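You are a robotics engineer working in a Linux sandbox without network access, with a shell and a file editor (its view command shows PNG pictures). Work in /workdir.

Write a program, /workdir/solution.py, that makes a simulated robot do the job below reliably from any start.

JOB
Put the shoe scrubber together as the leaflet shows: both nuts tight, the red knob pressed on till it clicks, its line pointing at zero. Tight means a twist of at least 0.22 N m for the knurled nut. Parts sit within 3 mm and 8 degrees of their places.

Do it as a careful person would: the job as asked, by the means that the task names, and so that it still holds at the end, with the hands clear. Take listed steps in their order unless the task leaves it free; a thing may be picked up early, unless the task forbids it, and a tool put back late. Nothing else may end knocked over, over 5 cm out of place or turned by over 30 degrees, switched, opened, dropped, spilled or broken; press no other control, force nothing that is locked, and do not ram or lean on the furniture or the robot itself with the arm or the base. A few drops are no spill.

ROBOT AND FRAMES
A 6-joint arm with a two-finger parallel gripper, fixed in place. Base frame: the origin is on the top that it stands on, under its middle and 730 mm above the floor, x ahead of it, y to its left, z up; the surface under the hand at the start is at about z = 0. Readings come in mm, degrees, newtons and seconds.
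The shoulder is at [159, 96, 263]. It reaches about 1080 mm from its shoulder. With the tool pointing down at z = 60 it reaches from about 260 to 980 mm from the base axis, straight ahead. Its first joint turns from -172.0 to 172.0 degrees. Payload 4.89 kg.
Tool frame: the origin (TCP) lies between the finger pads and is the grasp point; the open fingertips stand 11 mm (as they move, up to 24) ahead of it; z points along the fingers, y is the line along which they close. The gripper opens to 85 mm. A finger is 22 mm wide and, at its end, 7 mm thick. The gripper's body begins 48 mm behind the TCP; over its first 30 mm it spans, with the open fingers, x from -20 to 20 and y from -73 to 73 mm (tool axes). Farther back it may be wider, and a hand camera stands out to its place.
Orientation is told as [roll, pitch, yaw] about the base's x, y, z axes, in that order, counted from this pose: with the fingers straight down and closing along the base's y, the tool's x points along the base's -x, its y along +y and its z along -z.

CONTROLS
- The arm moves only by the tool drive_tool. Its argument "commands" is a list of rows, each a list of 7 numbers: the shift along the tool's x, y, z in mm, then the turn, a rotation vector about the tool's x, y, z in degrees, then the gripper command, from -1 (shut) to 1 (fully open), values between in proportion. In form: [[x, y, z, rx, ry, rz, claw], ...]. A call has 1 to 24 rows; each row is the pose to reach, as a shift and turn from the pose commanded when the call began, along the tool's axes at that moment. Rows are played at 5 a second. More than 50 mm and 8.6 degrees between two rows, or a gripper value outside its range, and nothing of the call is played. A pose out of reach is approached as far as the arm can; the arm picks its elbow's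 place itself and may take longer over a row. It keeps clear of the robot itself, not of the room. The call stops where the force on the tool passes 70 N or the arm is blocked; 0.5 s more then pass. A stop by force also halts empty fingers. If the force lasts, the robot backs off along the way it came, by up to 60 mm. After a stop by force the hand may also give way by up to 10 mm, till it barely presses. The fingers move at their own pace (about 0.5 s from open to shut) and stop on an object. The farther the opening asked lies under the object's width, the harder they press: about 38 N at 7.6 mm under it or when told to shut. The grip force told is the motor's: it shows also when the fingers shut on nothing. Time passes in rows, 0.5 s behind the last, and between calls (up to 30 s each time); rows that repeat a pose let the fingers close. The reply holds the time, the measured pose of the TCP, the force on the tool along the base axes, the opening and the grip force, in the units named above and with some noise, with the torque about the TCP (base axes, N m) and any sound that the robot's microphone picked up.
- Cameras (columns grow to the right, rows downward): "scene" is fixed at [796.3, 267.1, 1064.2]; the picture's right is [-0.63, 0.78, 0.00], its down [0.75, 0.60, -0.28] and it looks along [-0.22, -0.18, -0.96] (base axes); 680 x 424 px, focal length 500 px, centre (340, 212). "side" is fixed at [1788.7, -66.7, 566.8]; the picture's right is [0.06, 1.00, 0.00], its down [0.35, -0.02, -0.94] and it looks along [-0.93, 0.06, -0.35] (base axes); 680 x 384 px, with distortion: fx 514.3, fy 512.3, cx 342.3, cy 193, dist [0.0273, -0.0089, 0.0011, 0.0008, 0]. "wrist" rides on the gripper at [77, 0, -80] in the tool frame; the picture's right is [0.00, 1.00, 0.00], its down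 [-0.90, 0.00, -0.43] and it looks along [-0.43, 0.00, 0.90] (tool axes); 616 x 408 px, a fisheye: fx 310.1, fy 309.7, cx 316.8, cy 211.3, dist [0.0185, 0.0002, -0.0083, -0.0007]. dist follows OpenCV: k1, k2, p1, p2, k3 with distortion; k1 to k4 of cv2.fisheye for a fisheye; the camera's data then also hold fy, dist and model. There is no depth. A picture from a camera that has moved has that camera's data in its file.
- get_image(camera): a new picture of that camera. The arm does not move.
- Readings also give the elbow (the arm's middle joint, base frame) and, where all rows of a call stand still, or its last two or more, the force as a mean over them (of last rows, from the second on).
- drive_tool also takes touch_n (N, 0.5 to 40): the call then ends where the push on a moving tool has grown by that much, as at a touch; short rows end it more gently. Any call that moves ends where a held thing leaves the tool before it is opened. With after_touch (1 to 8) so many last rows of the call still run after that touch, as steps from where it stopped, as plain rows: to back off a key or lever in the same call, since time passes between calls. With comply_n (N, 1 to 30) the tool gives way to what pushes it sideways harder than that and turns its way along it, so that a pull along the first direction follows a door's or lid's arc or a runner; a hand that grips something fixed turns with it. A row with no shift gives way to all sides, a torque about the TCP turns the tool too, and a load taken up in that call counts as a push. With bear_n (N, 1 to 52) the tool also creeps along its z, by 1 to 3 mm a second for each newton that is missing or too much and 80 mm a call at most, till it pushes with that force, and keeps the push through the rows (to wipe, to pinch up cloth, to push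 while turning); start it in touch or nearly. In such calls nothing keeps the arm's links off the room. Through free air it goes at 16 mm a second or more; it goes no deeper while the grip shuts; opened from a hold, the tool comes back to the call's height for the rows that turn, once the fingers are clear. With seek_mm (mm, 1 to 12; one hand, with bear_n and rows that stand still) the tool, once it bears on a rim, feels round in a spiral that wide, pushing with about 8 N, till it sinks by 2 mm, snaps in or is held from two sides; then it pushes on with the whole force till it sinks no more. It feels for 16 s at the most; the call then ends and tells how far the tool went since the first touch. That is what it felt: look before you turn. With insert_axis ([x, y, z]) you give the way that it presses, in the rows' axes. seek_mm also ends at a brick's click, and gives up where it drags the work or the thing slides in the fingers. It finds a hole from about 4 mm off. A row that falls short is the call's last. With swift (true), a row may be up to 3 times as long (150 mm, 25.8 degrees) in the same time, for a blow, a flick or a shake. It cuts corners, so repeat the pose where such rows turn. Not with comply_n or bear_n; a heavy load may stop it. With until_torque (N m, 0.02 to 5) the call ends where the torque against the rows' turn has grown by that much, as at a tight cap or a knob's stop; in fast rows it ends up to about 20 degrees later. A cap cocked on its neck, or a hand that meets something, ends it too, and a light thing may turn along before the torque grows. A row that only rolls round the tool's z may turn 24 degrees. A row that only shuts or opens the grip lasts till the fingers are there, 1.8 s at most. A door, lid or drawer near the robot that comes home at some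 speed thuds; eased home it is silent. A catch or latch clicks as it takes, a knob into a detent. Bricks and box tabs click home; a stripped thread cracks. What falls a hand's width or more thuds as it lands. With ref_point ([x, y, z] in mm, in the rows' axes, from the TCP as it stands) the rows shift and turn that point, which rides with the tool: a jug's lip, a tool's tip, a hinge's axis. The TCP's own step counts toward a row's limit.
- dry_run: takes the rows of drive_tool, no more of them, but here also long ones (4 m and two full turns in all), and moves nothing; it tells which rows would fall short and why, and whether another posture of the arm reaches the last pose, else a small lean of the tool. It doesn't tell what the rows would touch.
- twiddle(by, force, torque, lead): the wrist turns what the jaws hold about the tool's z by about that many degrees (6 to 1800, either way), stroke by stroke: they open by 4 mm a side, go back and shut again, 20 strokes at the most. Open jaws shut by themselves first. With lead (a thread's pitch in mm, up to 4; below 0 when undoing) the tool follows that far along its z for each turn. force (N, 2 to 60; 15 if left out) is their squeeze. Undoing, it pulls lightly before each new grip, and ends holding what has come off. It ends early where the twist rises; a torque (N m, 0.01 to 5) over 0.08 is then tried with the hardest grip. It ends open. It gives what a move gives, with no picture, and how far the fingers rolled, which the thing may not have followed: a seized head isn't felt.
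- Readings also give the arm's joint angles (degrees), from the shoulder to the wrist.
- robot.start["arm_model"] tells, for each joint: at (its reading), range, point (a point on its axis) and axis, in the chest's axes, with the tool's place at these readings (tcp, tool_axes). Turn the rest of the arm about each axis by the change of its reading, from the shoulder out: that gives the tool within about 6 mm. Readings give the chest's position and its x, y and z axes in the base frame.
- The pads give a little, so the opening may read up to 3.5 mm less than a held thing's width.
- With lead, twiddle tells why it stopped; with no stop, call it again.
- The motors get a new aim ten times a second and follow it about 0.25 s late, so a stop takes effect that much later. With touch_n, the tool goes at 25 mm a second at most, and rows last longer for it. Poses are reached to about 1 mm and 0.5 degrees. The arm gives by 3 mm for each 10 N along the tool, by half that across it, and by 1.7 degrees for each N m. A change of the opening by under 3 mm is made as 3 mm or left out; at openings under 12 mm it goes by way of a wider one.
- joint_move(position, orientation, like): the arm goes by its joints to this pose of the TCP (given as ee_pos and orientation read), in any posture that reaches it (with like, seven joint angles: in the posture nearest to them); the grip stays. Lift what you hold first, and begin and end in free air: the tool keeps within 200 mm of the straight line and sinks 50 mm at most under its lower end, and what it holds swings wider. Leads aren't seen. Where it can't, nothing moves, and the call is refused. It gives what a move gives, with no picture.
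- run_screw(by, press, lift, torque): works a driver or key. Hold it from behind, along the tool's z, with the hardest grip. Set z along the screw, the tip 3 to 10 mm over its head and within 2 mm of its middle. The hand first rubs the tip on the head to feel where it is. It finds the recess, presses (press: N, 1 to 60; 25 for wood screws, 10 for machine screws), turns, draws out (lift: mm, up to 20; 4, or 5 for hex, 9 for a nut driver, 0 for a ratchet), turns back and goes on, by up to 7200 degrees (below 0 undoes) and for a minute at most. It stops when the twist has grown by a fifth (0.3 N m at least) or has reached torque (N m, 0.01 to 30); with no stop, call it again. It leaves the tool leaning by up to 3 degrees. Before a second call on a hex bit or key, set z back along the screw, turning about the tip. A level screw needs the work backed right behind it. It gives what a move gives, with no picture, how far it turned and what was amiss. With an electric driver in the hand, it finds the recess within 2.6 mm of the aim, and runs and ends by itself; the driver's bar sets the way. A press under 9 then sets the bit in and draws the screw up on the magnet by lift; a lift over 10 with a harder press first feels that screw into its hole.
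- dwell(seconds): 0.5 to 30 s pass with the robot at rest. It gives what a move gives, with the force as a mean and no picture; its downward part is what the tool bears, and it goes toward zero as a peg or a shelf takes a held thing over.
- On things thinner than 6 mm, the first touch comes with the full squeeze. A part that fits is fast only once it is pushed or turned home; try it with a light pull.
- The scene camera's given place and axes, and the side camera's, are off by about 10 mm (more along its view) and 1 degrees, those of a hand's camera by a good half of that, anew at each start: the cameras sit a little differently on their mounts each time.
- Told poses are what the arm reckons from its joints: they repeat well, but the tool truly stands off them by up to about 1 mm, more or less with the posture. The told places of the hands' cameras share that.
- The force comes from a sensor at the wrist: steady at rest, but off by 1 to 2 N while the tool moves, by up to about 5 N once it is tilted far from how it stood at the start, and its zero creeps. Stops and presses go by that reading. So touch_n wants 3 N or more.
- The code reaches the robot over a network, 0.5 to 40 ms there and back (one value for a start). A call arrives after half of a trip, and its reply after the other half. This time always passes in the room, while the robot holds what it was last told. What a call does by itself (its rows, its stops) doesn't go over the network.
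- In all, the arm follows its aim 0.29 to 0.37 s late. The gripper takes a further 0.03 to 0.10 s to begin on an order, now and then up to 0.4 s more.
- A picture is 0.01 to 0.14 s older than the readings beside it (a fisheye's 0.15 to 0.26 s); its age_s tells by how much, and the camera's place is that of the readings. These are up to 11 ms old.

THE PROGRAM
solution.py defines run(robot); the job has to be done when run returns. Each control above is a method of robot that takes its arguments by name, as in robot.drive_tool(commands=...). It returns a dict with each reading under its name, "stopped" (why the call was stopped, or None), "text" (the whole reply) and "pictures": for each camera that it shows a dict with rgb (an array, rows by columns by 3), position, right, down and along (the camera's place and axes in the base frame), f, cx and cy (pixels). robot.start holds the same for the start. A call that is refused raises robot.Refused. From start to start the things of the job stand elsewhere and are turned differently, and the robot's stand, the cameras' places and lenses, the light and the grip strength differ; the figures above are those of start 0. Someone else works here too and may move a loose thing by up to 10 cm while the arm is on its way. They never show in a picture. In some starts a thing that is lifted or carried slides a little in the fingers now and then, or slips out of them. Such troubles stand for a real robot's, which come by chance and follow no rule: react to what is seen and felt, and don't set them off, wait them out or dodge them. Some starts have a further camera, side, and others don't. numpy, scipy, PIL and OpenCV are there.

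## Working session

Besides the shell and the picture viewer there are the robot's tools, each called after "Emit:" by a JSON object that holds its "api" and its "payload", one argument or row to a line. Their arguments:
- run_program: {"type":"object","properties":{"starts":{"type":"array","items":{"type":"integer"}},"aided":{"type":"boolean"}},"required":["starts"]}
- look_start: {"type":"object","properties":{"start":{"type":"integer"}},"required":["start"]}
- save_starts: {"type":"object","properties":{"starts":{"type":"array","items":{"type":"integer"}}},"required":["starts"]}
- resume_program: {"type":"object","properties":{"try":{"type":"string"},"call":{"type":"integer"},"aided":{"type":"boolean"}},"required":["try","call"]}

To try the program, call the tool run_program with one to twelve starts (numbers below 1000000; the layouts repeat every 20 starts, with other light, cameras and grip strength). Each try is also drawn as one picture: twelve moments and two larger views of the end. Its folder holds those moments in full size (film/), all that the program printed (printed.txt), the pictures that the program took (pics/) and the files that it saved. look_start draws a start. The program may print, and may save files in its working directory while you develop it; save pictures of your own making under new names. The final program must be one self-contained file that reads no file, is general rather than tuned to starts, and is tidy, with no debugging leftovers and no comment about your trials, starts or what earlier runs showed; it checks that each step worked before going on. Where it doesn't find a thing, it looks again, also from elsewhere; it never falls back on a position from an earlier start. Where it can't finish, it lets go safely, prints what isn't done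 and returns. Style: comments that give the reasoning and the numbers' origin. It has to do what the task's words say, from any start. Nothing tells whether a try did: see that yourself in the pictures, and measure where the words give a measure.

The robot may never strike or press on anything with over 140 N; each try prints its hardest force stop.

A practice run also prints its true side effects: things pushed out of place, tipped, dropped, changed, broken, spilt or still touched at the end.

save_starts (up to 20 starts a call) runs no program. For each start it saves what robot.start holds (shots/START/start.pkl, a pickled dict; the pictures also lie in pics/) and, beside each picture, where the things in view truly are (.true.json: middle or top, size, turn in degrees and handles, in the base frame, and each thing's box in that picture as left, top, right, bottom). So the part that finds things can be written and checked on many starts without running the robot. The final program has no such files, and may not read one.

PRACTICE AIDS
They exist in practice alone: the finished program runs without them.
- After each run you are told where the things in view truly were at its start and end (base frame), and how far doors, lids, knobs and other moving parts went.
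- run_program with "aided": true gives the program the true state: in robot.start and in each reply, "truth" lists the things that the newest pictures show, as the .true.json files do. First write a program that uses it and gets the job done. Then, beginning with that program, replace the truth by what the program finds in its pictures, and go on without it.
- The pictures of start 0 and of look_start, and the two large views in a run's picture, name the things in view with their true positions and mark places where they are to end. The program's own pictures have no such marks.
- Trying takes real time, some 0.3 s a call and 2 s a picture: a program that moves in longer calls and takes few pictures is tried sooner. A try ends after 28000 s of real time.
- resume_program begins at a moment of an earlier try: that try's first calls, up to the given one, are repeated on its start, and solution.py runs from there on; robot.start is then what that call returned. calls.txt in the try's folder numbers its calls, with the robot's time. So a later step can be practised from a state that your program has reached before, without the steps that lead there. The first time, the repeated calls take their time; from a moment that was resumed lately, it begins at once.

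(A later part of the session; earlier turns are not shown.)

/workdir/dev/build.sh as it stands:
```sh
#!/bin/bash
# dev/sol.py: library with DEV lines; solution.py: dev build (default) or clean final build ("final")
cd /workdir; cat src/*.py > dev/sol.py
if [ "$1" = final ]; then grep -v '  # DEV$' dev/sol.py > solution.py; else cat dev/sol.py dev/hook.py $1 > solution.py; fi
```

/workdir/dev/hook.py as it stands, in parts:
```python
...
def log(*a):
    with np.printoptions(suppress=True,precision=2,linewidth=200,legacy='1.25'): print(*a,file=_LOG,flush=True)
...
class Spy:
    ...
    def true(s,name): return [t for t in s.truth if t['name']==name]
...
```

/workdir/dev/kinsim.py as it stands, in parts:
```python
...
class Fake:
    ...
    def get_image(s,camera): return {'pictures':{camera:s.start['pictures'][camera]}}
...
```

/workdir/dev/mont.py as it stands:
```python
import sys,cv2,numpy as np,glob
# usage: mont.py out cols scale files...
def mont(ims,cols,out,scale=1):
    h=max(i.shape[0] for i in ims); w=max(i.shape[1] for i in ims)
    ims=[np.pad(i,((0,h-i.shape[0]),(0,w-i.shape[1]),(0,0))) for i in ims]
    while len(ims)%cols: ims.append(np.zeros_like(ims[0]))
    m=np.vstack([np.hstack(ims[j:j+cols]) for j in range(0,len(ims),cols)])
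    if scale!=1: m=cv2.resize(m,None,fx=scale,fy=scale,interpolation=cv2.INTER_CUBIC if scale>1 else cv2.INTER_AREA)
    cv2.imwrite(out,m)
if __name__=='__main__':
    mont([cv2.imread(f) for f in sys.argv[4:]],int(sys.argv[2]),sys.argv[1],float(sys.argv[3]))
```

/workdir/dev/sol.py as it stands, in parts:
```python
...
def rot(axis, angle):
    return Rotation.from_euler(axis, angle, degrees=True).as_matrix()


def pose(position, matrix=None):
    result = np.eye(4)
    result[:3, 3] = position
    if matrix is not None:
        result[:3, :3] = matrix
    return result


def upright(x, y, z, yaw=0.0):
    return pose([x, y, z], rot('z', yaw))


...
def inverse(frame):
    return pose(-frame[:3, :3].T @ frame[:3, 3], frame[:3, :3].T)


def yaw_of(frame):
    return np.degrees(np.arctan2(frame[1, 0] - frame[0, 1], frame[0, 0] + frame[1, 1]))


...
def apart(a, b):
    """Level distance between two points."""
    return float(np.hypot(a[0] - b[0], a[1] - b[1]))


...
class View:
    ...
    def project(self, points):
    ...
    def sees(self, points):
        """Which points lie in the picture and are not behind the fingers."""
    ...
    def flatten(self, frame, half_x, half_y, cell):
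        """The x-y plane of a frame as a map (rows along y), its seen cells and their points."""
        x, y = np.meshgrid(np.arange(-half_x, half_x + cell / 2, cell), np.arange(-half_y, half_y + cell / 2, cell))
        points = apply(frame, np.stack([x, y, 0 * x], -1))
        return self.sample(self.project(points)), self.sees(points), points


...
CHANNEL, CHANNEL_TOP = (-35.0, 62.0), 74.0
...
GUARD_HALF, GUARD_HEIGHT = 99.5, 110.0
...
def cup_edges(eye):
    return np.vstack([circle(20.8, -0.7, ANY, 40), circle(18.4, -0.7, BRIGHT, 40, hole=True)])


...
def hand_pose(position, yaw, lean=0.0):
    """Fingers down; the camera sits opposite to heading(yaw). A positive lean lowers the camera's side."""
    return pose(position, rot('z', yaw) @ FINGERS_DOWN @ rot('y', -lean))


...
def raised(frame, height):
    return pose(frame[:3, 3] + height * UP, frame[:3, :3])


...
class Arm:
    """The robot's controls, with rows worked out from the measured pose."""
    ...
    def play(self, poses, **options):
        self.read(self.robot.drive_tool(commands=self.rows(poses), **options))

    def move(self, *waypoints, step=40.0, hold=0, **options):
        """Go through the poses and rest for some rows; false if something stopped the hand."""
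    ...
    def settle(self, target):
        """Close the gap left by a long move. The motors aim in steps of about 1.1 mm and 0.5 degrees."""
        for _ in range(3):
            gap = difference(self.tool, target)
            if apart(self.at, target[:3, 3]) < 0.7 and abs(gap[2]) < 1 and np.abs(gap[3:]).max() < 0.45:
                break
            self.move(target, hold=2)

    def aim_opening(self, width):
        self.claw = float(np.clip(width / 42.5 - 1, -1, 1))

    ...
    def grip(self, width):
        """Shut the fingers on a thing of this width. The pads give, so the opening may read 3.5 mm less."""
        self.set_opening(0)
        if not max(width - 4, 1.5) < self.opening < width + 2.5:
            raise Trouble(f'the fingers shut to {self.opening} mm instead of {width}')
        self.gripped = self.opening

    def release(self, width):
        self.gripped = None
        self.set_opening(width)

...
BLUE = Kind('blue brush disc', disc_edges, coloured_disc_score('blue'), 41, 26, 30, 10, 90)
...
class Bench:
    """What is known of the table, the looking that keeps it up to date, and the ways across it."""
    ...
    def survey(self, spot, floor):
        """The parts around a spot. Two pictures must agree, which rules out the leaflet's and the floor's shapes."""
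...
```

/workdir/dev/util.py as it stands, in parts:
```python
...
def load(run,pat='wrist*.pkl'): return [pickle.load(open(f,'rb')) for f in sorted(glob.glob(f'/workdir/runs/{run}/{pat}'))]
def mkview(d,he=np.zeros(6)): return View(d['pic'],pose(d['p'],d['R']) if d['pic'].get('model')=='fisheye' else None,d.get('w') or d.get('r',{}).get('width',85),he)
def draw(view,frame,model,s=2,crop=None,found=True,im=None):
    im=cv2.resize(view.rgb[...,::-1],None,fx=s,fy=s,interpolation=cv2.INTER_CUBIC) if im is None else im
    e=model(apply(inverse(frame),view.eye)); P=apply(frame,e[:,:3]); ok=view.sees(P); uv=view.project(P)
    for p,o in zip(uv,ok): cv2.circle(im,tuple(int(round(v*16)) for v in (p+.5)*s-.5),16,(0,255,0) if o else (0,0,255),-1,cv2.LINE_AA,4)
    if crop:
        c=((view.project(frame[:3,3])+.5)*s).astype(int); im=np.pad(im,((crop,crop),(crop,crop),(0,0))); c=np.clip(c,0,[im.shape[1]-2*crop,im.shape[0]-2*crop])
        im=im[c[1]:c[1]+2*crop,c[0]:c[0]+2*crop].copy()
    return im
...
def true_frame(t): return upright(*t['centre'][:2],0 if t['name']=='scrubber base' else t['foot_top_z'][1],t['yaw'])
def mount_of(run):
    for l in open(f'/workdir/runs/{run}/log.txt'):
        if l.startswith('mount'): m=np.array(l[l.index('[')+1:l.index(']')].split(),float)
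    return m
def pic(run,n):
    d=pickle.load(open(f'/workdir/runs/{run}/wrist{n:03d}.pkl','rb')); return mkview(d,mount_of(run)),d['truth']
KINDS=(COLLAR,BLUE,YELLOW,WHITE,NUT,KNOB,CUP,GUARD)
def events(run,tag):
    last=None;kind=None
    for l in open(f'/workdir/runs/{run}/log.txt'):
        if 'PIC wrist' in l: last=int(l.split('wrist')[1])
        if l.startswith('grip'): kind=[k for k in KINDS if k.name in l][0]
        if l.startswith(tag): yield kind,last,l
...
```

```bash
cd /workdir/runs && grep -n 'touch' ../tmp/src_ctx3/h_job.py | head -20; for d in 019* 018* 020*; do echo == $d; awk '/^grip splash/{f=1} /^grip speed/{f=0} f' $d/log.txt | grep '^feed\|^held\|^stood\|^gripped' | awk '/^held/{h=$0;next} /^feed/{if(h!="")print "   ",substr(h,index(h,"ERR")); h=""; print}' | cut -c1-100|head -4; done
```

```text
110:        if not arm.move(grip, step=5, touch_n=10):
176:        touch = 12 if kind.period == 90 else 6
181:            arm.move(self.tool_for(aim, max(seat.caught - 6, seat.release - 2)), step=3, touch_n=touch)
193:            arm.move(self.tool_for(aim, seat.release - 2), step=4, touch_n=touch)
256:        arm.move(raised(tips, -4), step=2, touch_n=5)
318:            arm.move(grip, step=5, touch_n=10)
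322:            arm.move(raised(arm.tool, 5), raised(there, 5), there, step=3, hold=3, touch_n=40)
== 019_start102
    ERR [ 0.2  1.  -6.6] yaw -0 tilt 0
feed (0, 0, 0) [  0.32   0.53 176.91  -0.02] True
feed (0, 0, 0) [  0.52  -0.   176.78  -0.02] True
feed (0, 1.2, 0) [ -0.1    1.13 177.38  -0.02] True
== 019_start103
    ERR [-0.4  0.2 -0.8] yaw -0 tilt 0
feed (0, 0, 0) [ -0.22  -0.24 166.85  -0.18] False
== 019_start104
== 019_start105
    ERR [-0.7  0.6 -0.4] yaw -0 tilt 0
feed (0, 0, 0) [  0.06  -0.14 167.31   0.15] False
== 019_start106
== 019_start107
    ERR [-0.8 -5.8 23.3] yaw 0 tilt 5
feed (0, 0, 0) [ -0.34   0.57 178.8    0.02] True
feed (0, 0, 0) [ -0.11  -0.23 178.84   0.02] True
feed (0, 1.2, 0) [ -0.94   0.71 178.64   0.12] True
== 019_start108
    ERR [-0.5  0.  -1.8] yaw 0 tilt 0
feed (0, 0, 0) [  0.14  -0.12 182.11   0.22] True
feed (0, 0, 0) [  0.14  -0.12 182.21   0.22] True
feed (0, 1.2, 0) [ -0.04   1.43 184.7   -0.28] True
== 019_start109
== 019_start110
== 019_start116
== 019_start118
== 019_start119
    ERR [-0.6  0.  -1.2] yaw -1 tilt 0
feed (0, 0, 0) [  0.15  -0.75 181.41  -0.03] True
feed (0, 0, 0) [ -0.16  -0.13 182.1    0.07] True
feed (0, 1.2, 0) [ -0.1    1.3  181.03  -0.03] True
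== 018_start21
    ERR [ 3.4 -4.9  2.5] yaw -1 tilt 7
feed (0, 0, 0) [ -0.56   0.1  178.07   0.1 ] True
feed (0, 0, 0) [  0.15  -0.24 178.03   0.  ] True
feed (0, 1.2, 0) [ -0.77   0.6  177.89  -0.18] True
== 018_start35
    ERR [ 0.2  0.6 -2.1] yaw 0 tilt 0
feed (0, 0, 0) [  0.27   0.02 177.5    0.15] True
feed (0, 0, 0) [  0.32   0.06 178.81   0.15] True
feed (0, 1.2, 0) [ -0.32   0.62 177.34  -0.15] True
== 018_start38
== 020_start120
== 020_start124
    ERR [-1.9 -2.1 -1.3] yaw -0 tilt 0
feed (0, 0, 0) [ -0.41   0.09 173.69   0.22] True
feed (0, 0, 0) [ -0.2    0.23 173.5    0.02] True
feed (0, -1.3, 0) [ -0.04  -1.39 173.23   0.02] True
== 020_start126
    ERR [-0.5  1.5 -0.8] yaw 0 tilt 1
feed (0, 0, 0) [ -0.75  -0.06 167.86  -0.11] False
== 020_start129
    ERR [ 0.1  0.4 -0.3] yaw -0 tilt 1
feed (0, 0, 0) [ -0.85  -0.35 180.85   0.13] True
feed (0, 0, 0) [  0.3   -0.97 173.69  -0.17] True
feed (0, -1.3, 0) [ -0.    -1.01 173.82  -0.07] True
== 020_start130
    ERR [-0.6  0.3 -2.5] yaw -0 tilt 1
feed (0, 0, 0) [  0.25   0.45 167.46   0.06] False
== 020_start131
    ERR [-0.6  0.  -0.4] yaw -0 tilt 0
feed (0, 0, 0) [  0.13  -0.27 167.36   0.05] False
== 020_start132
== 020_start133
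== 020_start134
    ERR [-0.6  0.1 -0.4] yaw -0 tilt 0
feed (0, 0, 0) [  0.08  -0.13 167.26   0.25] False
== 020_start137
    ERR [ 0.5 -1.2 -1.4] yaw 0 tilt 1
feed (0, 0, 0) [  0.41  -0.24 168.03  -0.08] False
```

```bash
cd /workdir/runs && awk '/^grip splash/{f=1} /^grip speed/{f=0} f' 020_start129/log.txt | awk '/^follow_base/{c++} c>=2' | head -24 | cut -c1-230; echo; awk '/^grip splash/{f=1} /^grip speed/{f=0} f' 020_start124/log.txt | awk '/^follow_base/{c++} c>=2' | head -6 | cut -c1-230;  awk '/^grip splash/{f=1} /^grip speed/{f=0} f' 020_start129/log.txt | grep PIC
```

```text
follow_base [0.   0.05 0.   0.  ] 1.0 18
  #362 drive 9 {'touch_n': 12.0} t 867.0 [280.9, -17.9, 180.8] [0.1, -0.3, 95.8] F [-0.8, -0.2, -1.2] Tz 0.02 w 4.1 34.6 j -42.0 -41.5 -137.8 STOP stopped in row 8: the force on the tool changed by as much as was asked; the comman
feed (0, 0, 0) [ -0.85  -0.35 180.85   0.13] True
  #363 drive 3  t 868.3 [279.8, -16.2, 185.4] [0.1, 0.4, 95.8] F [-0.41, 0.09, -1.94] Tz 0.0 w 4.1 34.4 j -41.2 -42.6 -137.0  
  #364 drive 7 {'touch_n': 12.0} t 870.3 [281.3, -16.7, 173.6] [0.2, -0.4, 95.5] F [-0.4, -0.2, -0.3] Tz 0.0 w 4.1 34.5 j -41.7 -40.3 -137.1 STOP stopped in row 7: the force on the tool changed by as much as was asked; the command
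feed (0, 0, 0) [  0.3   -0.97 173.69  -0.17] True
  #365 drive 3  t 871.6 [280.8, -16.4, 178.1] [0.5, 0.7, 95.5] F [-0.48, -0.04, -1.68] Tz 0.0 w 4.1 34.7 j -40.3 -40.6 -135.8  
  #366 drive 4 {'touch_n': 12.0} t 873.1 [281.4, -17.0, 173.8] [0.2, -0.2, 95.6] F [-1.4, -0.4, -0.7] Tz 0.0 w 4.1 34.3 j -41.5 -40.1 -137.0 STOP stopped in row 4: the force on the tool changed by as much as was asked; the command
feed (0, -1.3, 0) [ -0.    -1.01 173.82  -0.07] True
  #367 drive 3  t 874.4 [279.2, -17.2, 178.0] [-0.1, 0.5, 95.6] F [0.81, 0.55, -2.06] Tz 0.03 w 4.1 34.4 j -41.7 -42.1 -137.2  
  #368 drive 4 {'touch_n': 12.0} t 876.0 [279.6, -17.0, 173.9] [0.0, 0.1, 95.5] F [-0.6, -0.3, -0.1] Tz 0.01 w 4.1 33.9 j -41.8 -41.1 -137.3 STOP stopped in row 4: the force on the tool changed by as much as was asked; the command
feed (0, 1.3, 0) [  0.18   0.75 173.81  -0.17] True
  #369 drive 3  t 877.2 [279.4, -14.9, 177.5] [0.3, 0.4, 95.9] F [1.33, -0.14, -2.03] Tz -0.12 w 4.1 34.4 j -40.7 -41.5 -136.6  
  #370 drive 4 {'touch_n': 12.0} t 878.8 [280.0, -14.7, 173.7] [0.3, 0.2, 95.8] F [0.1, -0.2, 0.4] Tz 0.04 w 4.1 34.7 j -40.7 -40.6 -136.5 STOP stopped in row 4: the force on the tool changed by as much as was asked; the commanded
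feed (2.5, 0, 0) [  2.43   0.23 173.58   0.13] True
  #371 drive 3  t 880.1 [280.1, -19.7, 177.6] [0.3, 0.2, 95.8] F [0.04, 0.49, -1.84] Tz -0.03 w 4.1 34.6 j -41.9 -41.0 -137.7  
  #372 drive 4 {'touch_n': 12.0} t 881.6 [280.7, -19.5, 173.7] [0.3, 0.4, 95.8] F [0.4, -0.1, -1.2] Tz -0.05 w 4.1 34.3 j -41.7 -40.4 -137.5 STOP stopped in row 4: the force on the tool changed by as much as was asked; the command
feed (-2.5, 0, 0) [ -2.41  -0.   173.5    0.13] True
TROUBLE the splash guard would not go into its seat
  #373 drive 15  t 885.3 [280.0, -21.0, 341.4] [0.3, -0.3, 95.9] F [-0.68, 0.23, -1.9] Tz -0.01 w 4.1 34.2 j -42.7 -47.4 -138.6  
  #374 drive 20  t 890.0 [425.8, -4.8, 474.8] [-0.1, 23.8, -18.9] F [0.1, -0.4, -0.5] Tz -0.04 w 4.1 34.7 j -21.4 -5.5 -2.3  
  #375 drive 4  t 891.5 [426.2, -3.9, 474.5] [-0.1, 23.8, -18.4] F [0.09, -0.35, -0.6] Tz -0.04 w 4.1 33.9 j -21.2 -5.4 -2.6  
  #376 PIC wrist111
  #377 drive 8  t 893.9 [423.8, 96.8, 475.3] [-0.1, 24.3, -18.4] F [0.18, -0.12, -0.81] Tz -0.05 w 4.1 33.9 j -8.7 -5.0 8.9  

follow_base [ 0.   -0.25 -0.   -0.05] 1.0 18
  #386 drive 9 {'touch_n': 12.0} t 899.7 [541.1, 66.0, 173.6] [0.0, -1.0, 41.7] F [0.0, -0.3, 1.7] Tz -0.01 w 4.0 37.5 j -8.6 10.3 -50.3 STOP stopped in row 9: the force on the tool changed by as much as was asked; the commanded p
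feed (0, 0, 0) [ -0.41   0.09 173.69   0.22] True
  #387 drive 3  t 900.9 [540.1, 65.6, 176.8] [0.1, 0.4, 41.4] F [0.12, -0.14, -0.42] Tz -0.01 w 4.0 37.3 j -8.1 10.3 -49.5  
  #388 drive 4 {'touch_n': 12.0} t 902.5 [541.0, 65.8, 173.5] [0.1, -0.7, 41.5] F [-0.1, -0.4, 1.5] Tz 0.0 w 4.0 37.3 j -8.5 10.4 -50.1 STOP stopped in row 4: the force on the tool changed by as much as was asked; the commanded po
feed (0, 0, 0) [ -0.2    0.23 173.5    0.02] True
  #348 PIC wrist105
  #351 PIC wrist106
  #354 PIC wrist107
  #356 PIC wrist108
  #358 PIC wrist109
  #361 PIC wrist110
  #376 PIC wrist111
  #378 PIC wrist112
  #380 PIC wrist113
  #388 PIC wrist114
  #391 PIC wrist115
  #407 PIC wrist116
  #409 PIC wrist117
  #411 PIC wrist118
  #419 PIC wrist119
  #422 PIC wrist120
  #426 PIC wrist121
  #429 PIC wrist122
  #431 PIC wrist123
```

```bash
cd /workdir/runs && for d in 019_start102 019_start108 019_start119 018_start35; do echo == $d; awk '/^grip splash/{f=1} /^grip speed/{f=0} f' $d/log.txt | grep '^feed\|^seated\|^TROUB' | cut -c1-110; done; cd ../dev; cat > /tmp/a.py <<'E'
from util import *
ims=[]
for run,n in (('020_start129',110),('020_start129',120)):
    v,T=pic(run,n); ims.append(v.rgb[...,::-1])
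run='020_start131'
for k,n,l in events(run,'seated'):
    if k is BLUE: v,T=pic(run,n); b=true_frame([t for t in T if t['name']=='scrubber base'][0]); break
ims.append(v.rgb[...,::-1])
rgb,_,_=v.flatten(b@upright(-35,62,74),125,20,0.2)
top=np.hstack(ims[:2]); bot=np.clip(rgb[::-1,:,::-1],0,255).astype(np.uint8)
bot=cv2.resize(bot,(top.shape[1],int(bot.shape[0]*top.shape[1]/bot.shape[1])))
cv2.imwrite('/workdir/tmp/v.png',np.vstack([top,bot]))
E
python /tmp/a.py 2>&1 || PYTHONPATH=/workdir/dev python /tmp/a.py
```

```text
== 019_start102
TROUBLE the splash guard is not where it was
feed (0, 0, 0) [  0.32   0.53 176.91  -0.02] True
feed (0, 0, 0) [  0.52  -0.   176.78  -0.02] True
feed (0, 1.2, 0) [ -0.1    1.13 177.38  -0.02] True
feed (0, -1.2, 0) [  0.27  -0.73 177.24  -0.02] True
feed (2.5, 0, 0) [  1.72   0.16 176.08  -0.02] True
feed (-2.5, 0, 0) [ -2.52   0.27 177.74  -0.02] True
feed (5, 0, 0) [  5.87  -0.55 178.61  -0.12] True
feed (-5, 0, 0) [ -5.05   0.22 177.34  -0.12] True
feed (8, 0, 0) [  7.7    0.06 178.91  -0.22] True
feed (-8, 0, 0) [ -8.1    0.12 177.21   0.18] True
TROUBLE the splash guard would not go into its seat
feed (0, 0, 0) [  0.44  -0.02 176.19  -0.09] True
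feed (0, 0, 0) [ -0.15   0.41 176.52  -0.19] True
feed (0, 1.2, 0) [  0.27   0.81 176.59   0.01] True
feed (0, -1.2, 0) [  0.17  -1.13 176.05   0.11] True
feed (2.5, 0, 0) [  2.11  -0.35 177.26   0.01] True
feed (-2.5, 0, 0) [ -2.74   0.35 176.79   0.01] True
feed (5, 0, 0) [  4.86   0.01 179.02  -0.09] True
feed (-5, 0, 0) [ -4.98   0.27 176.25  -0.09] True
feed (8, 0, 0) [  5.76  -0.53 177.12   0.31] True
feed (-8, 0, 0) [ -8.12   0.28 173.49  -0.09] True
TROUBLE the splash guard would not go into its seat
== 019_start108
feed (0, 0, 0) [  0.14  -0.12 182.11   0.22] True
feed (0, 0, 0) [  0.14  -0.12 182.21   0.22] True
feed (0, 1.2, 0) [ -0.04   1.43 184.7   -0.28] True
feed (0, -1.2, 0) [  0.28  -0.95 167.31  -0.08] False
seated splash guard [-0.11  0.01 -0.48 -0.03] 0.88 40 ERR [ 0.5 -0.5 -0.5] yaw 0 tilt 0
== 019_start119
feed (0, 0, 0) [  0.15  -0.75 181.41  -0.03] True
feed (0, 0, 0) [ -0.16  -0.13 182.1    0.07] True
feed (0, 1.2, 0) [ -0.1    1.3  181.03  -0.03] True
feed (0, -1.2, 0) [  0.13  -0.35 166.7   -0.13] True
seated splash guard [-0.33  0.18  1.04  0.01] 1.0 40 ERR [-1.1  0.3  1.1] yaw 0 tilt 0
== 018_start35
feed (0, 0, 0) [  0.27   0.02 177.5    0.15] True
feed (0, 0, 0) [  0.32   0.06 178.81   0.15] True
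feed (0, 1.2, 0) [ -0.32   0.62 177.34  -0.15] True
feed (0, -1.2, 0) [ -0.43  -0.6  178.12  -0.14] True
feed (2.5, 0, 0) [  2.72   0.06 176.8   -0.05] True
feed (-2.5, 0, 0) [ -2.74  -0.23 174.85  -0.05] True
feed (5, 0, 0) [  4.13   0.18 172.13   0.05] True
seated splash guard [-0.4  -0.52 -1.05  0.01] 0.93 42 ERR [-0.1  0.1 -1.2] yaw 0 tilt 0
Traceback (most recent call last):
  File "/tmp/a.py", line 1, in <module>
    from util import *
ModuleNotFoundError: No module named 'util'Traceback (most recent call last):
  File "/tmp/a.py", line 1, in <module>
    from util import *
  File "/workdir/dev/util.py", line 2, in <module>
    from sol import *
  File "/workdir/dev/sol.py", line 12, in <module>
    import cv2
ModuleNotFoundError: No module named 'cv2'
```

View /workdir/tmp/v.png

```text
The path /workdir/tmp/v.png does not exist. Please provide a valid path.
```

```bash
cd /workdir/dev; cp /tmp/a.py t1.py; python t1.py
```

```text
Traceback (most recent call last):
  File "/workdir/dev/t1.py", line 6, in <module>
    for k,n,l in events(run,'seated'):
                 ~~~~~~^^^^^^^^^^^^^^
  File "/workdir/dev/util.py", line 35, in events
    if l.startswith('grip'): kind=[k for k in KINDS if k.name in l][0]
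                                  ~~~~~~~~~~~~~~~~~~~~~~~~~~~~~~~~~^^^
IndexError: list index out of range
```

View /workdir/tmp/v.png

```text
The path /workdir/tmp/v.png does not exist. Please provide a valid path.
```

```bash
cd /workdir/dev; sed -i "s/if l.startswith('grip'): kind=\[k/if l.startswith('grip '): kind=[k/" util.py; python t1.py
```

```text
(no output)
```

View /workdir/tmp/v.png

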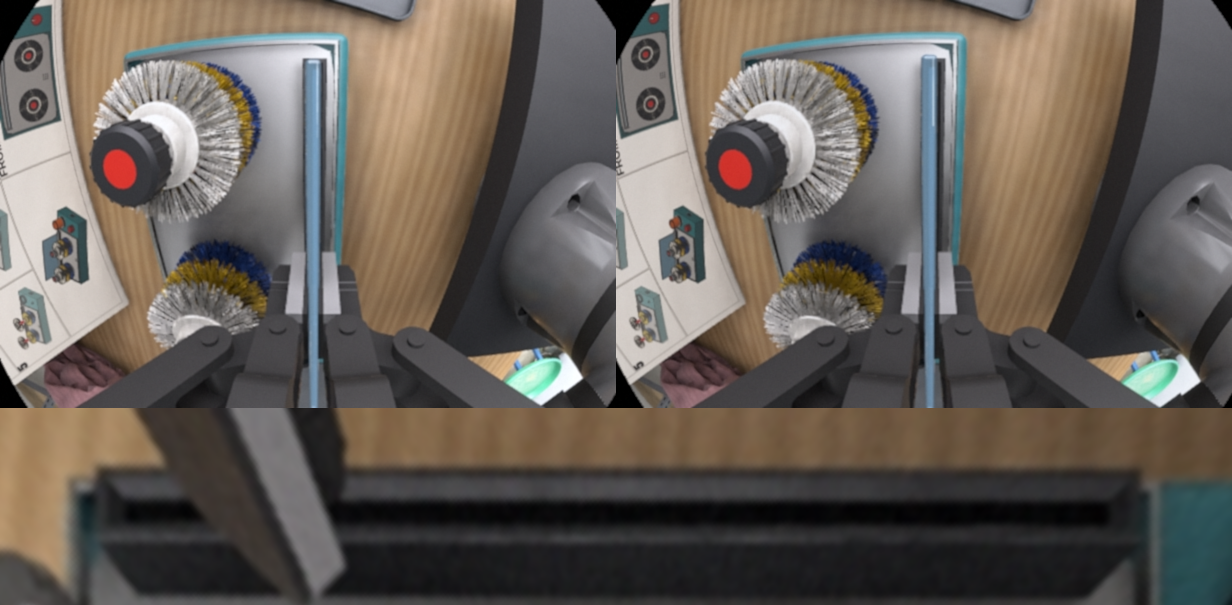

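```bash
cd /workdir/runs && grep -n -A4 'feed (0, 0, 0) \[  0.09' 020_start129/log.txt | cut -c1-200; grep '^mount' 020_start129/log.txt; cat > /workdir/dev/exg.py <<'E'
def run(robot):
    robot=Spy(robot); arm=Arm(robot); arm.aim_opening(18)
    base=upright(336.7,43.4,0,95.7); home=base@upright(*CHANNEL,168)
    ref=hand_pose(arm.at,95.7); ref[2,3]=167.5
    def regrip():
        arm.release(18); arm.move(ref,hold=3); arm.settle(ref); arm.grip(4); return inverse(arm.tool)@home
    def wrench():
        r=robot.last; R=home[:3,:3].T
        return np.r_[R@arm.force,R@np.array(r['wrist_torque'])]
    held=regrip(); s=np.sign((home[:3,0]@ref[:3,0]))
    def tool(err,x_in,z_up,a,s=s):
        C=home@pose([s*GUARD_HALF,0,-GUARD_HEIGHT])
        return C@pose([err[0]-s*x_in,err[1],z_up],rot('y',s*a))@inverse(C)@home@inverse(held)
    # slip torque: push the guard's foot against the end wall
    arm.move(tool((0,0),0,4,0),hold=3); w0=wrench()
    for d in range(1,9):
        arm.play([pose(arm.at+s*home[:3,0]*1.15,arm.tool[:3,:3])]*3); log('slip',d,(arm.at-ref[:3,3])@home[:3,0],wrench()-w0)
    arm.move(tool((0,0),0,2,0),hold=2)
    for err in [(0,0),(3,0),(-3,0),(0,2),(0,-2),(3,2),(-3,-2),(3,-2),(-3,2),(5,0),(-5,0),(0,3.5)]:
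        held=regrip()
        arm.move(tool((0,0),0,30,0),step=6); arm.move(tool(err,9,24,5),hold=2)
        a=arm.move(tool(err,9,4,5),step=3,hold=2,touch_n=10); z1=(arm.tool@held)[2,3]; w1=wrench()-w0
        b=arm.move(tool(err,-3,4,5),step=2,hold=2); w2=wrench()-w0
        c=arm.move(tool(err,-3,3,0),tool(err,-1,-2,0),step=2,touch_n=12); z=(arm.tool@held)[2,3]; w3=wrench()-w0
        arm.release(18); robot.get_image(camera='wrist'); t=robot.true('splash guard')[0]
        log('TRIAL',err,a,round(z1,1),w1,b,w2,c,round(z,1),w3,t['centre'],t['tilt'])
        if t['centre'][2]>114.5:
            arm.grip(4); held=inverse(arm.tool)@home; arm.move(raised(arm.tool,30),step=6)
            beside=pose(-16*home[:3,1]+ref[:3,3],ref[:3,:3]); arm.move(raised(beside,30),raised(beside,-3),step=4,touch_n=16); arm.release(18)
            robot.get_image(camera='wrist'); t=robot.true('splash guard')[0]; g=upright(*t['centre'][:2],168,yaw_of(home))
            to=g@inverse(home)@ref; arm.move(to,hold=3); arm.grip(4); held=inverse(arm.tool)@g
            arm.move(raised(arm.tool,30),step=6); arm.move(tool((0,0),9,24,5),hold=2); arm.move(tool((0,0),9,4,5),tool((0,0),-3,4,5),tool((0,0),-3,3,0),tool((0,0),-1,-2,0),step=2,touch_n=15)
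E
```

```text
309:feed (0, 0, 0) [  0.09   0.29 159.08   0.09] False
310-  #186 drive 10 {'touch_n': 12.0} t 294.7 [348.0, 74.5, 139.0] [0.0, 0.0, -2.8] F [-1.0, -0.1, 0.8] Tz 0.02 w 31.4 37.7 j -12.3 -12.1 -9.5 STOP stopped in row 10: the force on the tool changed by 
311-lower 125.2145417314897 True
312-  #187 drive 4  t 296.4 [348.1, 74.5, 139.0] [0.3, 0.5, -2.8] F [-0.26, 0.07, 0.34] Tz 0.01 w 44.4 0.1 j -12.4 -12.0 -9.7  
313-  #188 drive 9  t 298.9 [347.6, 75.6, 195.1] [0.2, -0.2, 5.5] F [0.33, -0.09, 0.1] Tz 0.01 w 44.4 0.0 j -12.3 -22.2 -17.8  
--
666:feed (0, 0, 0) [  0.09  -0.13 168.2    0.02] False
667-  #424 drive 4  t 984.5 [280.6, -16.2, 165.2] [0.1, 0.2, 95.8] F [-0.68, 0.37, 0.04] Tz 0.03 w 18.1 0.0 j -41.1 -39.3 -136.9  
668-  #425 drive 13  t 987.8 [278.9, 3.3, 237.5] [-0.1, 0.1, 50.6] F [-0.66, 0.0, -0.82] Tz 0.01 w 18.1 0.1 j -36.8 -47.3 -87.4  
669-  #426 PIC wrist121
670-follow_base [ 0.31 -0.56  0.1  -0.17] 0.86 79
mount [ 1.68  1.37 -0.11  0.23 -0.08 -0.24] 2213 base [337.14  43.59   0.75] 95.69356116995309 0.8632075471698113
```

```bash
cd /workdir && sed -i 's/ref\[2,3\]=167.5/ref[2,3]=167.0/' dev/exg.py && dev/build.sh dev/exg.py
```

```text
(no output)
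```

Emit:
{"api": "resume_program", "payload": {
  "try": "020_start129",
  "call": 424,
  "aided": true
}}

```text
start 129: the program ran to its end; ended at 1225 s after 147 calls; force stops 0; side effects: none; picture: runs/021_start129/film.png
truly, at the start (base frame, mm): scrubber base middle [337.0, 43.0, 82.0], turned 96.0 degrees; seal collar middle [328.0, -210.0, 11.0], turned -89.0 degrees; blue brush disc middle [321.0, 429.0, 17.0], turned -74.0 degrees; yellow brush disc middle [226.0, 316.0, 17.0], turned -94.0 degrees; white brush disc middle [420.0, -241.0, 17.0], turned -79.0 degrees; seal collar middle [254.0, -198.0, 11.0], turned -114.0 degrees; blue brush disc middle [404.0, -346.0, 17.0], turned -114.0 degrees; yellow brush disc middle [328.0, 323.0, 17.0], turned -81.0 degrees; white brush disc middle [219.0, 422.0, 17.0], turned -108.0 degrees; splash guard middle [416.0, 382.0, 59.0], turned -86.0 degrees; soap cup middle [306.0, -351.0, 27.0], turned -99.0 degrees; knurled nut middle [317.0, -281.0, 15.0], turned -99.0 degrees; knurled nut middle [221.0, -277.0, 15.0], turned -130.0 degrees; speed knob middle [230.0, -353.0, 14.0], turned -164.0 degrees; shoe scrubber leaflet middle [633.0, -1.0, 133.0], turned -82.0 degrees
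truly, at the end (base frame, mm): scrubber base middle [336.0, 43.0, 82.0], turned 96.0 degrees; seal collar middle [360.0, -55.0, 65.0], turned -84.0 degrees; blue brush disc middle [347.0, 74.0, 85.0], turned -175.0 degrees; yellow brush disc middle [360.0, -55.0, 111.0], turned -176.0 degrees; white brush disc middle [360.0, -55.0, 137.0], turned -85.0 degrees; seal collar middle [347.0, 75.0, 65.0], turned -85.0 degrees; blue brush disc middle [360.0, -55.0, 85.0], turned -84.0 degrees; yellow brush disc middle [348.0, 75.0, 111.0], turned -84.0 degrees; white brush disc middle [348.0, 75.0, 137.0], turned -174.0 degrees; splash guard middle [277.0, 2.0, 113.0], turned -84.0 degrees; soap cup middle [306.0, -351.0, 27.0], turned -99.0 degrees; knurled nut middle [360.0, -55.0, 161.0], turned -83.0 degrees; knurled nut middle [347.0, 74.0, 161.0], turned -53.0 degrees; speed knob middle [230.0, -353.0, 14.0], turned -164.0 degrees; dark parts tray middle [335.0, -282.0, 6.0], turned -99.0 degrees; shoe scrubber leaflet middle [633.0, -1.0, 133.0], turned -82.0 degrees
```

```bash
cd /workdir/runs; grep '^slip\|^TRIAL' 021_start129/log.txt | cut -c1-260
```

```text
slip 1 0.11936950694485071 [-0.01 -0.05 -0.09 -0.02  0.03  0.  ]
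slip 2 -1.412941747894442 [ 2.13  0.33  0.7  -0.02 -0.18  0.02]
slip 3 -1.810963975878931 [ 3.97  0.28  1.18  0.11 -0.26  0.03]
slip 4 -2.3980653428813077 [ 4.93 -0.75  0.52 -0.05 -0.48  0.  ]
slip 5 -2.825883495788884 [ 7.76 -0.23  2.55  0.04 -0.52 -0.01]
slip 6 -3.5124904197873845 [ 9.16 -0.48  2.63 -0.05 -0.63 -0.02]
slip 7 -4.0398141296910905 [11.89  0.01  4.07 -0.02 -0.78  0.  ]
slip 8 -4.825926610685703 [12.76 -0.38  4.33 -0.02 -0.9  -0.01]
TRIAL (0, 0) True 180.0 [ 0.03 -0.39  1.03 -0.05  0.01 -0.04] True [ 5.6  -1.08  2.69 -0.06 -0.35 -0.03] True 168.5 [11.84  0.25 10.55  0.09 -0.47 -0.05] [275.0, 2.0, 113.0] 4
TRIAL (3, 0) True 180.5 [ 0.09 -0.81  0.62  0.03  0.03 -0.04] True [ 1.87  0.01  1.12  0.11 -0.11 -0.03] True 167.8 [ 0.89  2.25  9.15  0.1   0.3  -0.01] [278.0, 3.0, 113.0] 0
TRIAL (-3, 0) True 180.5 [-0.02 -0.79  0.99  0.02  0.06 -0.03] True [10.14 -0.3   4.19 -0.03 -0.67 -0.06] False 171.1 [ 0.34 -0.2   1.55 -0.06 -0.07 -0.03] [278.0, 2.0, 113.0] 0
TRIAL (0, 2) True 180.1 [ 0.17 -2.88  1.26 -0.21 -0.09 -0.06] True [ 6.04 -3.08  1.31 -0.27 -0.47 -0.03] True 169.0 [12.02 -3.98  9.65 -0.34 -0.52 -0.04] [278.0, 2.0, 113.0] 0
TRIAL (0, -2) True 180.1 [ 0.43  1.37  1.34  0.09 -0.05 -0.11] True [ 7.34  2.94  3.1   0.48 -0.52 -0.07] True 168.4 [ 9.74  5.39 10.25  0.54 -0.51 -0.03] [278.0, 2.0, 113.0] 0
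TRIAL (3, 2) True 180.4 [-0.64 -3.33  1.5  -0.26 -0.   -0.04] True [ 1.3  -4.51  0.59 -0.4  -0.06 -0.06] True 167.9 [-1.31 -3.66  6.65 -0.44 -0.23  0.  ] [277.0, 3.0, 113.0] 0
TRIAL (-3, -2) False 192.9 [-0.35 -1.04  0.35  0.06 -0.07 -0.05] True [10.25  0.92  5.29  0.22 -0.75 -0.15] False 171.3 [ 0.68  0.16  1.75  0.08 -0.08 -0.11] [280.0, 2.0, 113.0] 3
TRIAL (3, -2) True 180.1 [ 0.16  1.59  1.    0.19 -0.06 -0.12] True [ 0.8   2.15 -0.21  0.44 -0.03 -0.05] True 168.0 [ 0.09  6.35  8.05  0.56  0.1  -0.24] [280.0, 3.0, 113.0] 3
TRIAL (-3, 2) True 180.0 [-0.58 -2.24  0.8  -0.2   0.04 -0.05] True [10.8  -3.36  5.02 -0.22 -0.78 -0.05] False 171.6 [ 0.64 -0.23  2.45 -0.14 -0.11 -0.03] [278.0, 2.0, 113.0] 0
TRIAL (5, 0) True 180.3 [-0.41 -0.93  0.87  0.05 -0.04 -0.03] True [ 0.25 -0.88  0.51  0.07  0.06 -0.05] False 177.8 [-0.16 -0.16  0.85  0.14 -0.01 -0.08] [278.0, 2.0, 113.0] 0
TRIAL (-5, 0) True 180.8 [-0.56 -0.93  0.75  0.07 -0.1  -0.03] True [12.79 -0.3   6.73  0.08 -0.89 -0.08] False 177.2 [ 0.68 -0.84  2.25  0.09  0.08 -0.06] [278.0, 2.0, 113.0] 0
TRIAL (0, 3.5) False 191.0 [-1.18 -1.36  2.55 -0.11 -0.18 -0.04] True [21.28 -1.48 29.61 -0.06 -0.29 -0.07] False 186.6 [-0.54 -2.03  0.45 -0.11 -0.05 -0.02] [277.0, 2.0, 113.0] 0
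```

```bash
cd /workdir/dev; cat > t1.py <<'E'
from util import *
run='020_start130'; ims=[]
for n in (126,127,139,140,141,142):
    v,T=pic(run,n); t=[t for t in T if t['name']=='soap cup'][0]
    f=upright(*t['centre'][:2],t['centre'][2]+23)
    raw=draw(v,f,lambda e:cup_edges(e)[:1],s=4,crop=150); ims.append(np.vstack([raw,draw(v,f,cup_edges,s=4,crop=150)]))
    p=v.project(f[:3,3]).astype(int); px=v.smooth[p[1]-8:p[1]+9:8,p[0]-8:p[0]+9:8].reshape(-1,3); l=np.log(px+8); print(n,px[4],(l[:,0]-l[:,1]),(l[:,1]-l[:,2]))
cv2.imwrite('/workdir/tmp/v.png',cv2.resize(np.hstack(ims),None,fx=.8,fy=.8,interpolation=cv2.INTER_AREA))
E
python t1.py
```

```text
126 [65.46 33.56 23.26] [0.39 0.38 0.52 0.58 0.57 0.83 0.96 0.99 0.85] [0.1  0.09 0.28 0.27 0.28 1.2  1.28 1.27 0.96]
127 [64.98 32.52 22.64] [0.49 0.39 0.4  1.04 0.59 0.69 0.96 0.89 0.87] [0.22 0.09 0.13 0.85 0.28 0.35 0.86 1.1  1.04]
139 [54.89 16.37  0.45] [0.47 0.92 0.55 1.07 0.95 0.79 0.73 0.86 0.21] [0.42 0.96 0.49 0.92 1.06 1.14 0.47 0.98 0.18]
140 [62.61 18.94  0.69] [0.47 0.85 0.6  0.99 0.96 0.81 0.53 0.81 0.27] [0.3  1.   0.42 1.01 1.13 1.08 0.34 0.82 0.18]
141 [61.45 17.4   0.33] [0.64 0.53 0.79 0.92 1.01 0.82 0.87 0.94 0.49] [0.57 0.39 1.37 0.89 1.11 1.2  0.87 1.19 0.31]
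142 [58.69 18.63  2.58] [1.02 0.52 0.61 1.   0.92 0.97 0.91 0.96 0.82] [0.53 0.22 0.43 1.01 0.92 1.06 0.69 1.22 0.85]
```

View /workdir/tmp/v.png

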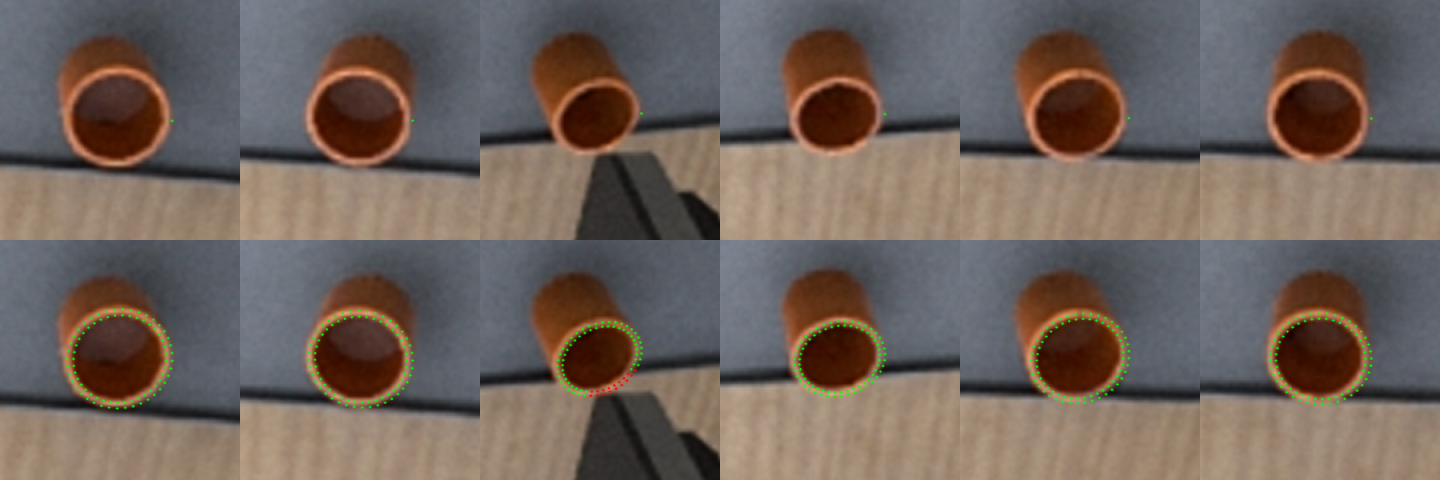

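```bash
cd /workdir/dev; cat > evsurvey.py <<'E'
from util import *
import sol, collections, os
from multiprocessing import Pool
sol.log=lambda *a:None; sol.TRUTH=lambda *a:''
def pairs(run):
    fs=sorted(glob.glob(f'/workdir/runs/{run}/wrist*.pkl')); he=mount_of(run); prev=None
    for f in fs[8:]:
        d=pickle.load(open(f,'rb'))
        if prev is not None and d['p'][2]>320 and abs(np.linalg.norm(d['p']-prev['p'])-90)<12 and d['w']>80 and np.abs(d['R']-prev['R']).max()<.03:
            yield int(f[-7:-4]),[mkview(prev,he),mkview(d,he)],d['truth'],prev['truth']; prev=None
        else: prev=d
def one(run):
    out=[]
    base=None
    for n,views,T,T0 in pairs(run):
        for t in T+T0:
            if t['name']=='scrubber base': base=true_frame(t)
        if base is None:
            base=true_frame([t for t in pickle.load(open(f'/workdir/runs/{run}/wrist003.pkl','rb'))['truth'] if t['name']=='scrubber base'][0])
        spot=(views[0].tool[:3,3]+views[1].tool[:3,3])/2; spot[2]=0
        b=Bench(None); b.base=base; it=iter(views); b.look_down_on=lambda *a:next(it)
        seen=b.survey(spot,0); used=set()
        for t in T:
            K=[k for k in KINDS if k.name==t['name']]
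            if not K or t['centre'][2]>62: continue
            k=K[0]; top=np.array(t['centre'])+[0,0,k.height/2]
            m=[p for p in seen if p.kind is k and apart(p.at,top)<8]; used|={id(p) for p in m}
            if apart(top,spot)<150 and all(v.sees(top[None])[0] for v in views) and any(u['name']==t['name'] and apart(u['centre'],top)<2 for u in T0):
                out.append((k.name,run,n,'hit' if m else 'MISS',m[0].score if m else 0,apart(m[0].at,top) if m else 0))
        out+=[(p.kind.name,run,n,'false',p.score,0) for p in seen if id(p) not in used]
    return out
if __name__=='__main__':
    runs=[os.path.basename(d) for p in sys.argv[1:] for d in sorted(glob.glob(f'/workdir/runs/{p}*')) if os.path.exists(d+'/wrist010.pkl')]
    R=sum(Pool(2).map(one,runs,1),[]); pickle.dump(R,open('/workdir/tmp/evs.pkl','wb'))
    for k in KINDS:
        r=[x for x in R if x[0]==k.name]; h=np.array([x[4:] for x in r if x[3]=='hit']); f=[x[4] for x in r if x[3]=='false']; m=[x[1][4:]+':%d'%x[2] for x in r if x[3]=='MISS']
        print(k.name,'hit',len(h),'score p1,10,50',np.percentile(h[:,0],[1,10,50]),'err p50,99',np.percentile(h[:,1],[50,99]),'false',len(f),np.round(sorted(f)[-3:],2),'MISS',len(m),' '.join(x[5:] for x in m[:10]))
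E
time python evsurvey.py 019 020
```

```text
seal collar hit 3 score p1,10,50 [0.71 0.74 0.86] err p50,99 [0.83 0.94] false 4 [0.15 0.15 0.16] MISS 0 
blue brush disc hit 2 score p1,10,50 [0.85 0.86 0.88] err p50,99 [0.84 1.07] false 0 [] MISS 0 
yellow brush disc hit 5 score p1,10,50 [0.84 0.85 0.9 ] err p50,99 [0.61 1.17] false 0 [] MISS 0 
white brush disc hit 7 score p1,10,50 [0.83 0.84 0.86] err p50,99 [0.84 1.06] false 0 [] MISS 0 
knurled nut hit 9 score p1,10,50 [0.58 0.59 0.62] err p50,99 [0.64 0.84] false 3 [0.15 0.2  0.21] MISS 0 
speed knob hit 1 score p1,10,50 [0.58 0.58 0.58] err p50,99 [2.51 2.51] false 0 [] MISS 0 
soap cup hit 1 score p1,10,50 [0.28 0.28 0.28] err p50,99 [0.7 0.7] false 0 [] MISS 3 118:27 118:36 118:91
splash guard hit 3 score p1,10,50 [0.82 0.83 0.9 ] err p50,99 [0.85 0.87] false 0 [] MISS 0 
real	0m22.341s
user	0m21.607s
sys	0m0.207s
```

```bash
cd /workdir/dev; python - <<'E'
import pickle,glob,numpy as np
prev=None
for f in sorted(glob.glob('/workdir/runs/020_start131/wrist*.pkl'))[8:30]:
    d=pickle.load(open(f,'rb'))
    if prev is not None: print(f[-7:-4],d['p'],round(np.linalg.norm(d['p']-prev['p'])),d['w'],np.abs(d['R']-prev['R']).max().round(3))
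    prev=d
E
```

```text
011 [294.2 413.3 329.3] 245 85.2 0.73
012 [225.  471.2 330.5] 90 85.2 0.01
013 [222.4 467.5 143. ] 188 85.2 0.062
014 [258.2 431.5  63.3] 94 52.0 0.001
015 [257.5 431.4  34.7] 29 29.5 0.01
016 [257.1 431.2  84.9] 50 29.5 0.01
017 [455.1 552.8 222.8] 270 29.5 0.07
018 [452.9 553.7 203.9] 19 29.5 0.008
019 [454.1 553.8 152.4] 52 44.4 0.116
020 [294.7 479.1 329.4] 250 85.2 0.077
021 [222.  532.5 329.7] 90 85.2 0.012
022 [244.8 555.5 143.4] 189 85.2 0.557
023 [258.4 506.4  62. ] 96 52.4 0.237
024 [258.4 507.2  34.3] 28 30.0 0.009
025 [257.4 506.9  83.4] 49 30.0 0.007
026 [464.  424.8 222.4] 262 30.0 0.262
027 [462.9 424.8 205.2] 17 30.0 0.018
028 [462.7 423.4 152.4] 53 43.6 0.028
029 [182.7 335.2 331. ] 344 85.2 0.412
030 [ 99.3 364.8 329.9] 89 85.2 0.001
031 [ 99.8 370.7 152.8] 177 85.2 0.408
```

```bash
cd /workdir/dev; python - <<'E'
from evsurvey import *
print([n for n,*_ in pairs('020_start131')]); r=one('020_start131'); print(len(r), r[:3])
E
```

```text
[12, 21, 30, 40, 49, 58, 76, 85, 103, 113, 125, 127, 129, 131, 133, 135, 139, 141, 147, 149, 151]
34 [('seal collar', '020_start131', 12, 'hit', 0.9106118002015612, 0.6472205016321978), ('white brush disc', '020_start131', 12, 'hit', 0.8785731144249439, 0.935821793023252), ('seal collar', '020_start131', 12, 'hit', 0.7250329554080963, 0.8887298869007733)]
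```

```bash
cd /workdir/dev; sed -i "s|if os.path.exists(d+'/wrist010.pkl')|if len(glob.glob(d+'/wrist*.pkl'))>20|" evsurvey.py; time python evsurvey.py 019 020
```

```text
seal collar hit 51 score p1,10,50 [0.53 0.71 0.86] err p50,99 [0.69 1.63] false 14 [0.18 0.19 0.2 ] MISS 1 105:12
blue brush disc hit 37 score p1,10,50 [0.78 0.81 0.88] err p50,99 [0.98 2.1 ] false 0 [] MISS 0 
yellow brush disc hit 76 score p1,10,50 [0.72 0.79 0.87] err p50,99 [0.95 2.19] false 0 [] MISS 0 
white brush disc hit 89 score p1,10,50 [0.74 0.77 0.85] err p50,99 [0.92 2.31] false 0 [] MISS 0 
knurled nut hit 125 score p1,10,50 [0.47 0.55 0.61] err p50,99 [0.75 2.14] false 3 [0.15 0.2  0.21] MISS 0 
speed knob hit 34 score p1,10,50 [0.54 0.63 0.84] err p50,99 [1.   3.55] false 1 [0.29] MISS 0 
soap cup hit 13 score p1,10,50 [0.15 0.16 0.28] err p50,99 [0.91 1.93] false 0 [] MISS 66 102:21 102:30 102:92 102:101 102:113 102:118 103:12 103:45 103:99 103:127
splash guard hit 43 score p1,10,50 [0.64 0.66 0.81] err p50,99 [0.91 1.79] false 0 [] MISS 1 102:110
real	3m43.796s
user	7m4.969s
sys	0m1.747s
```

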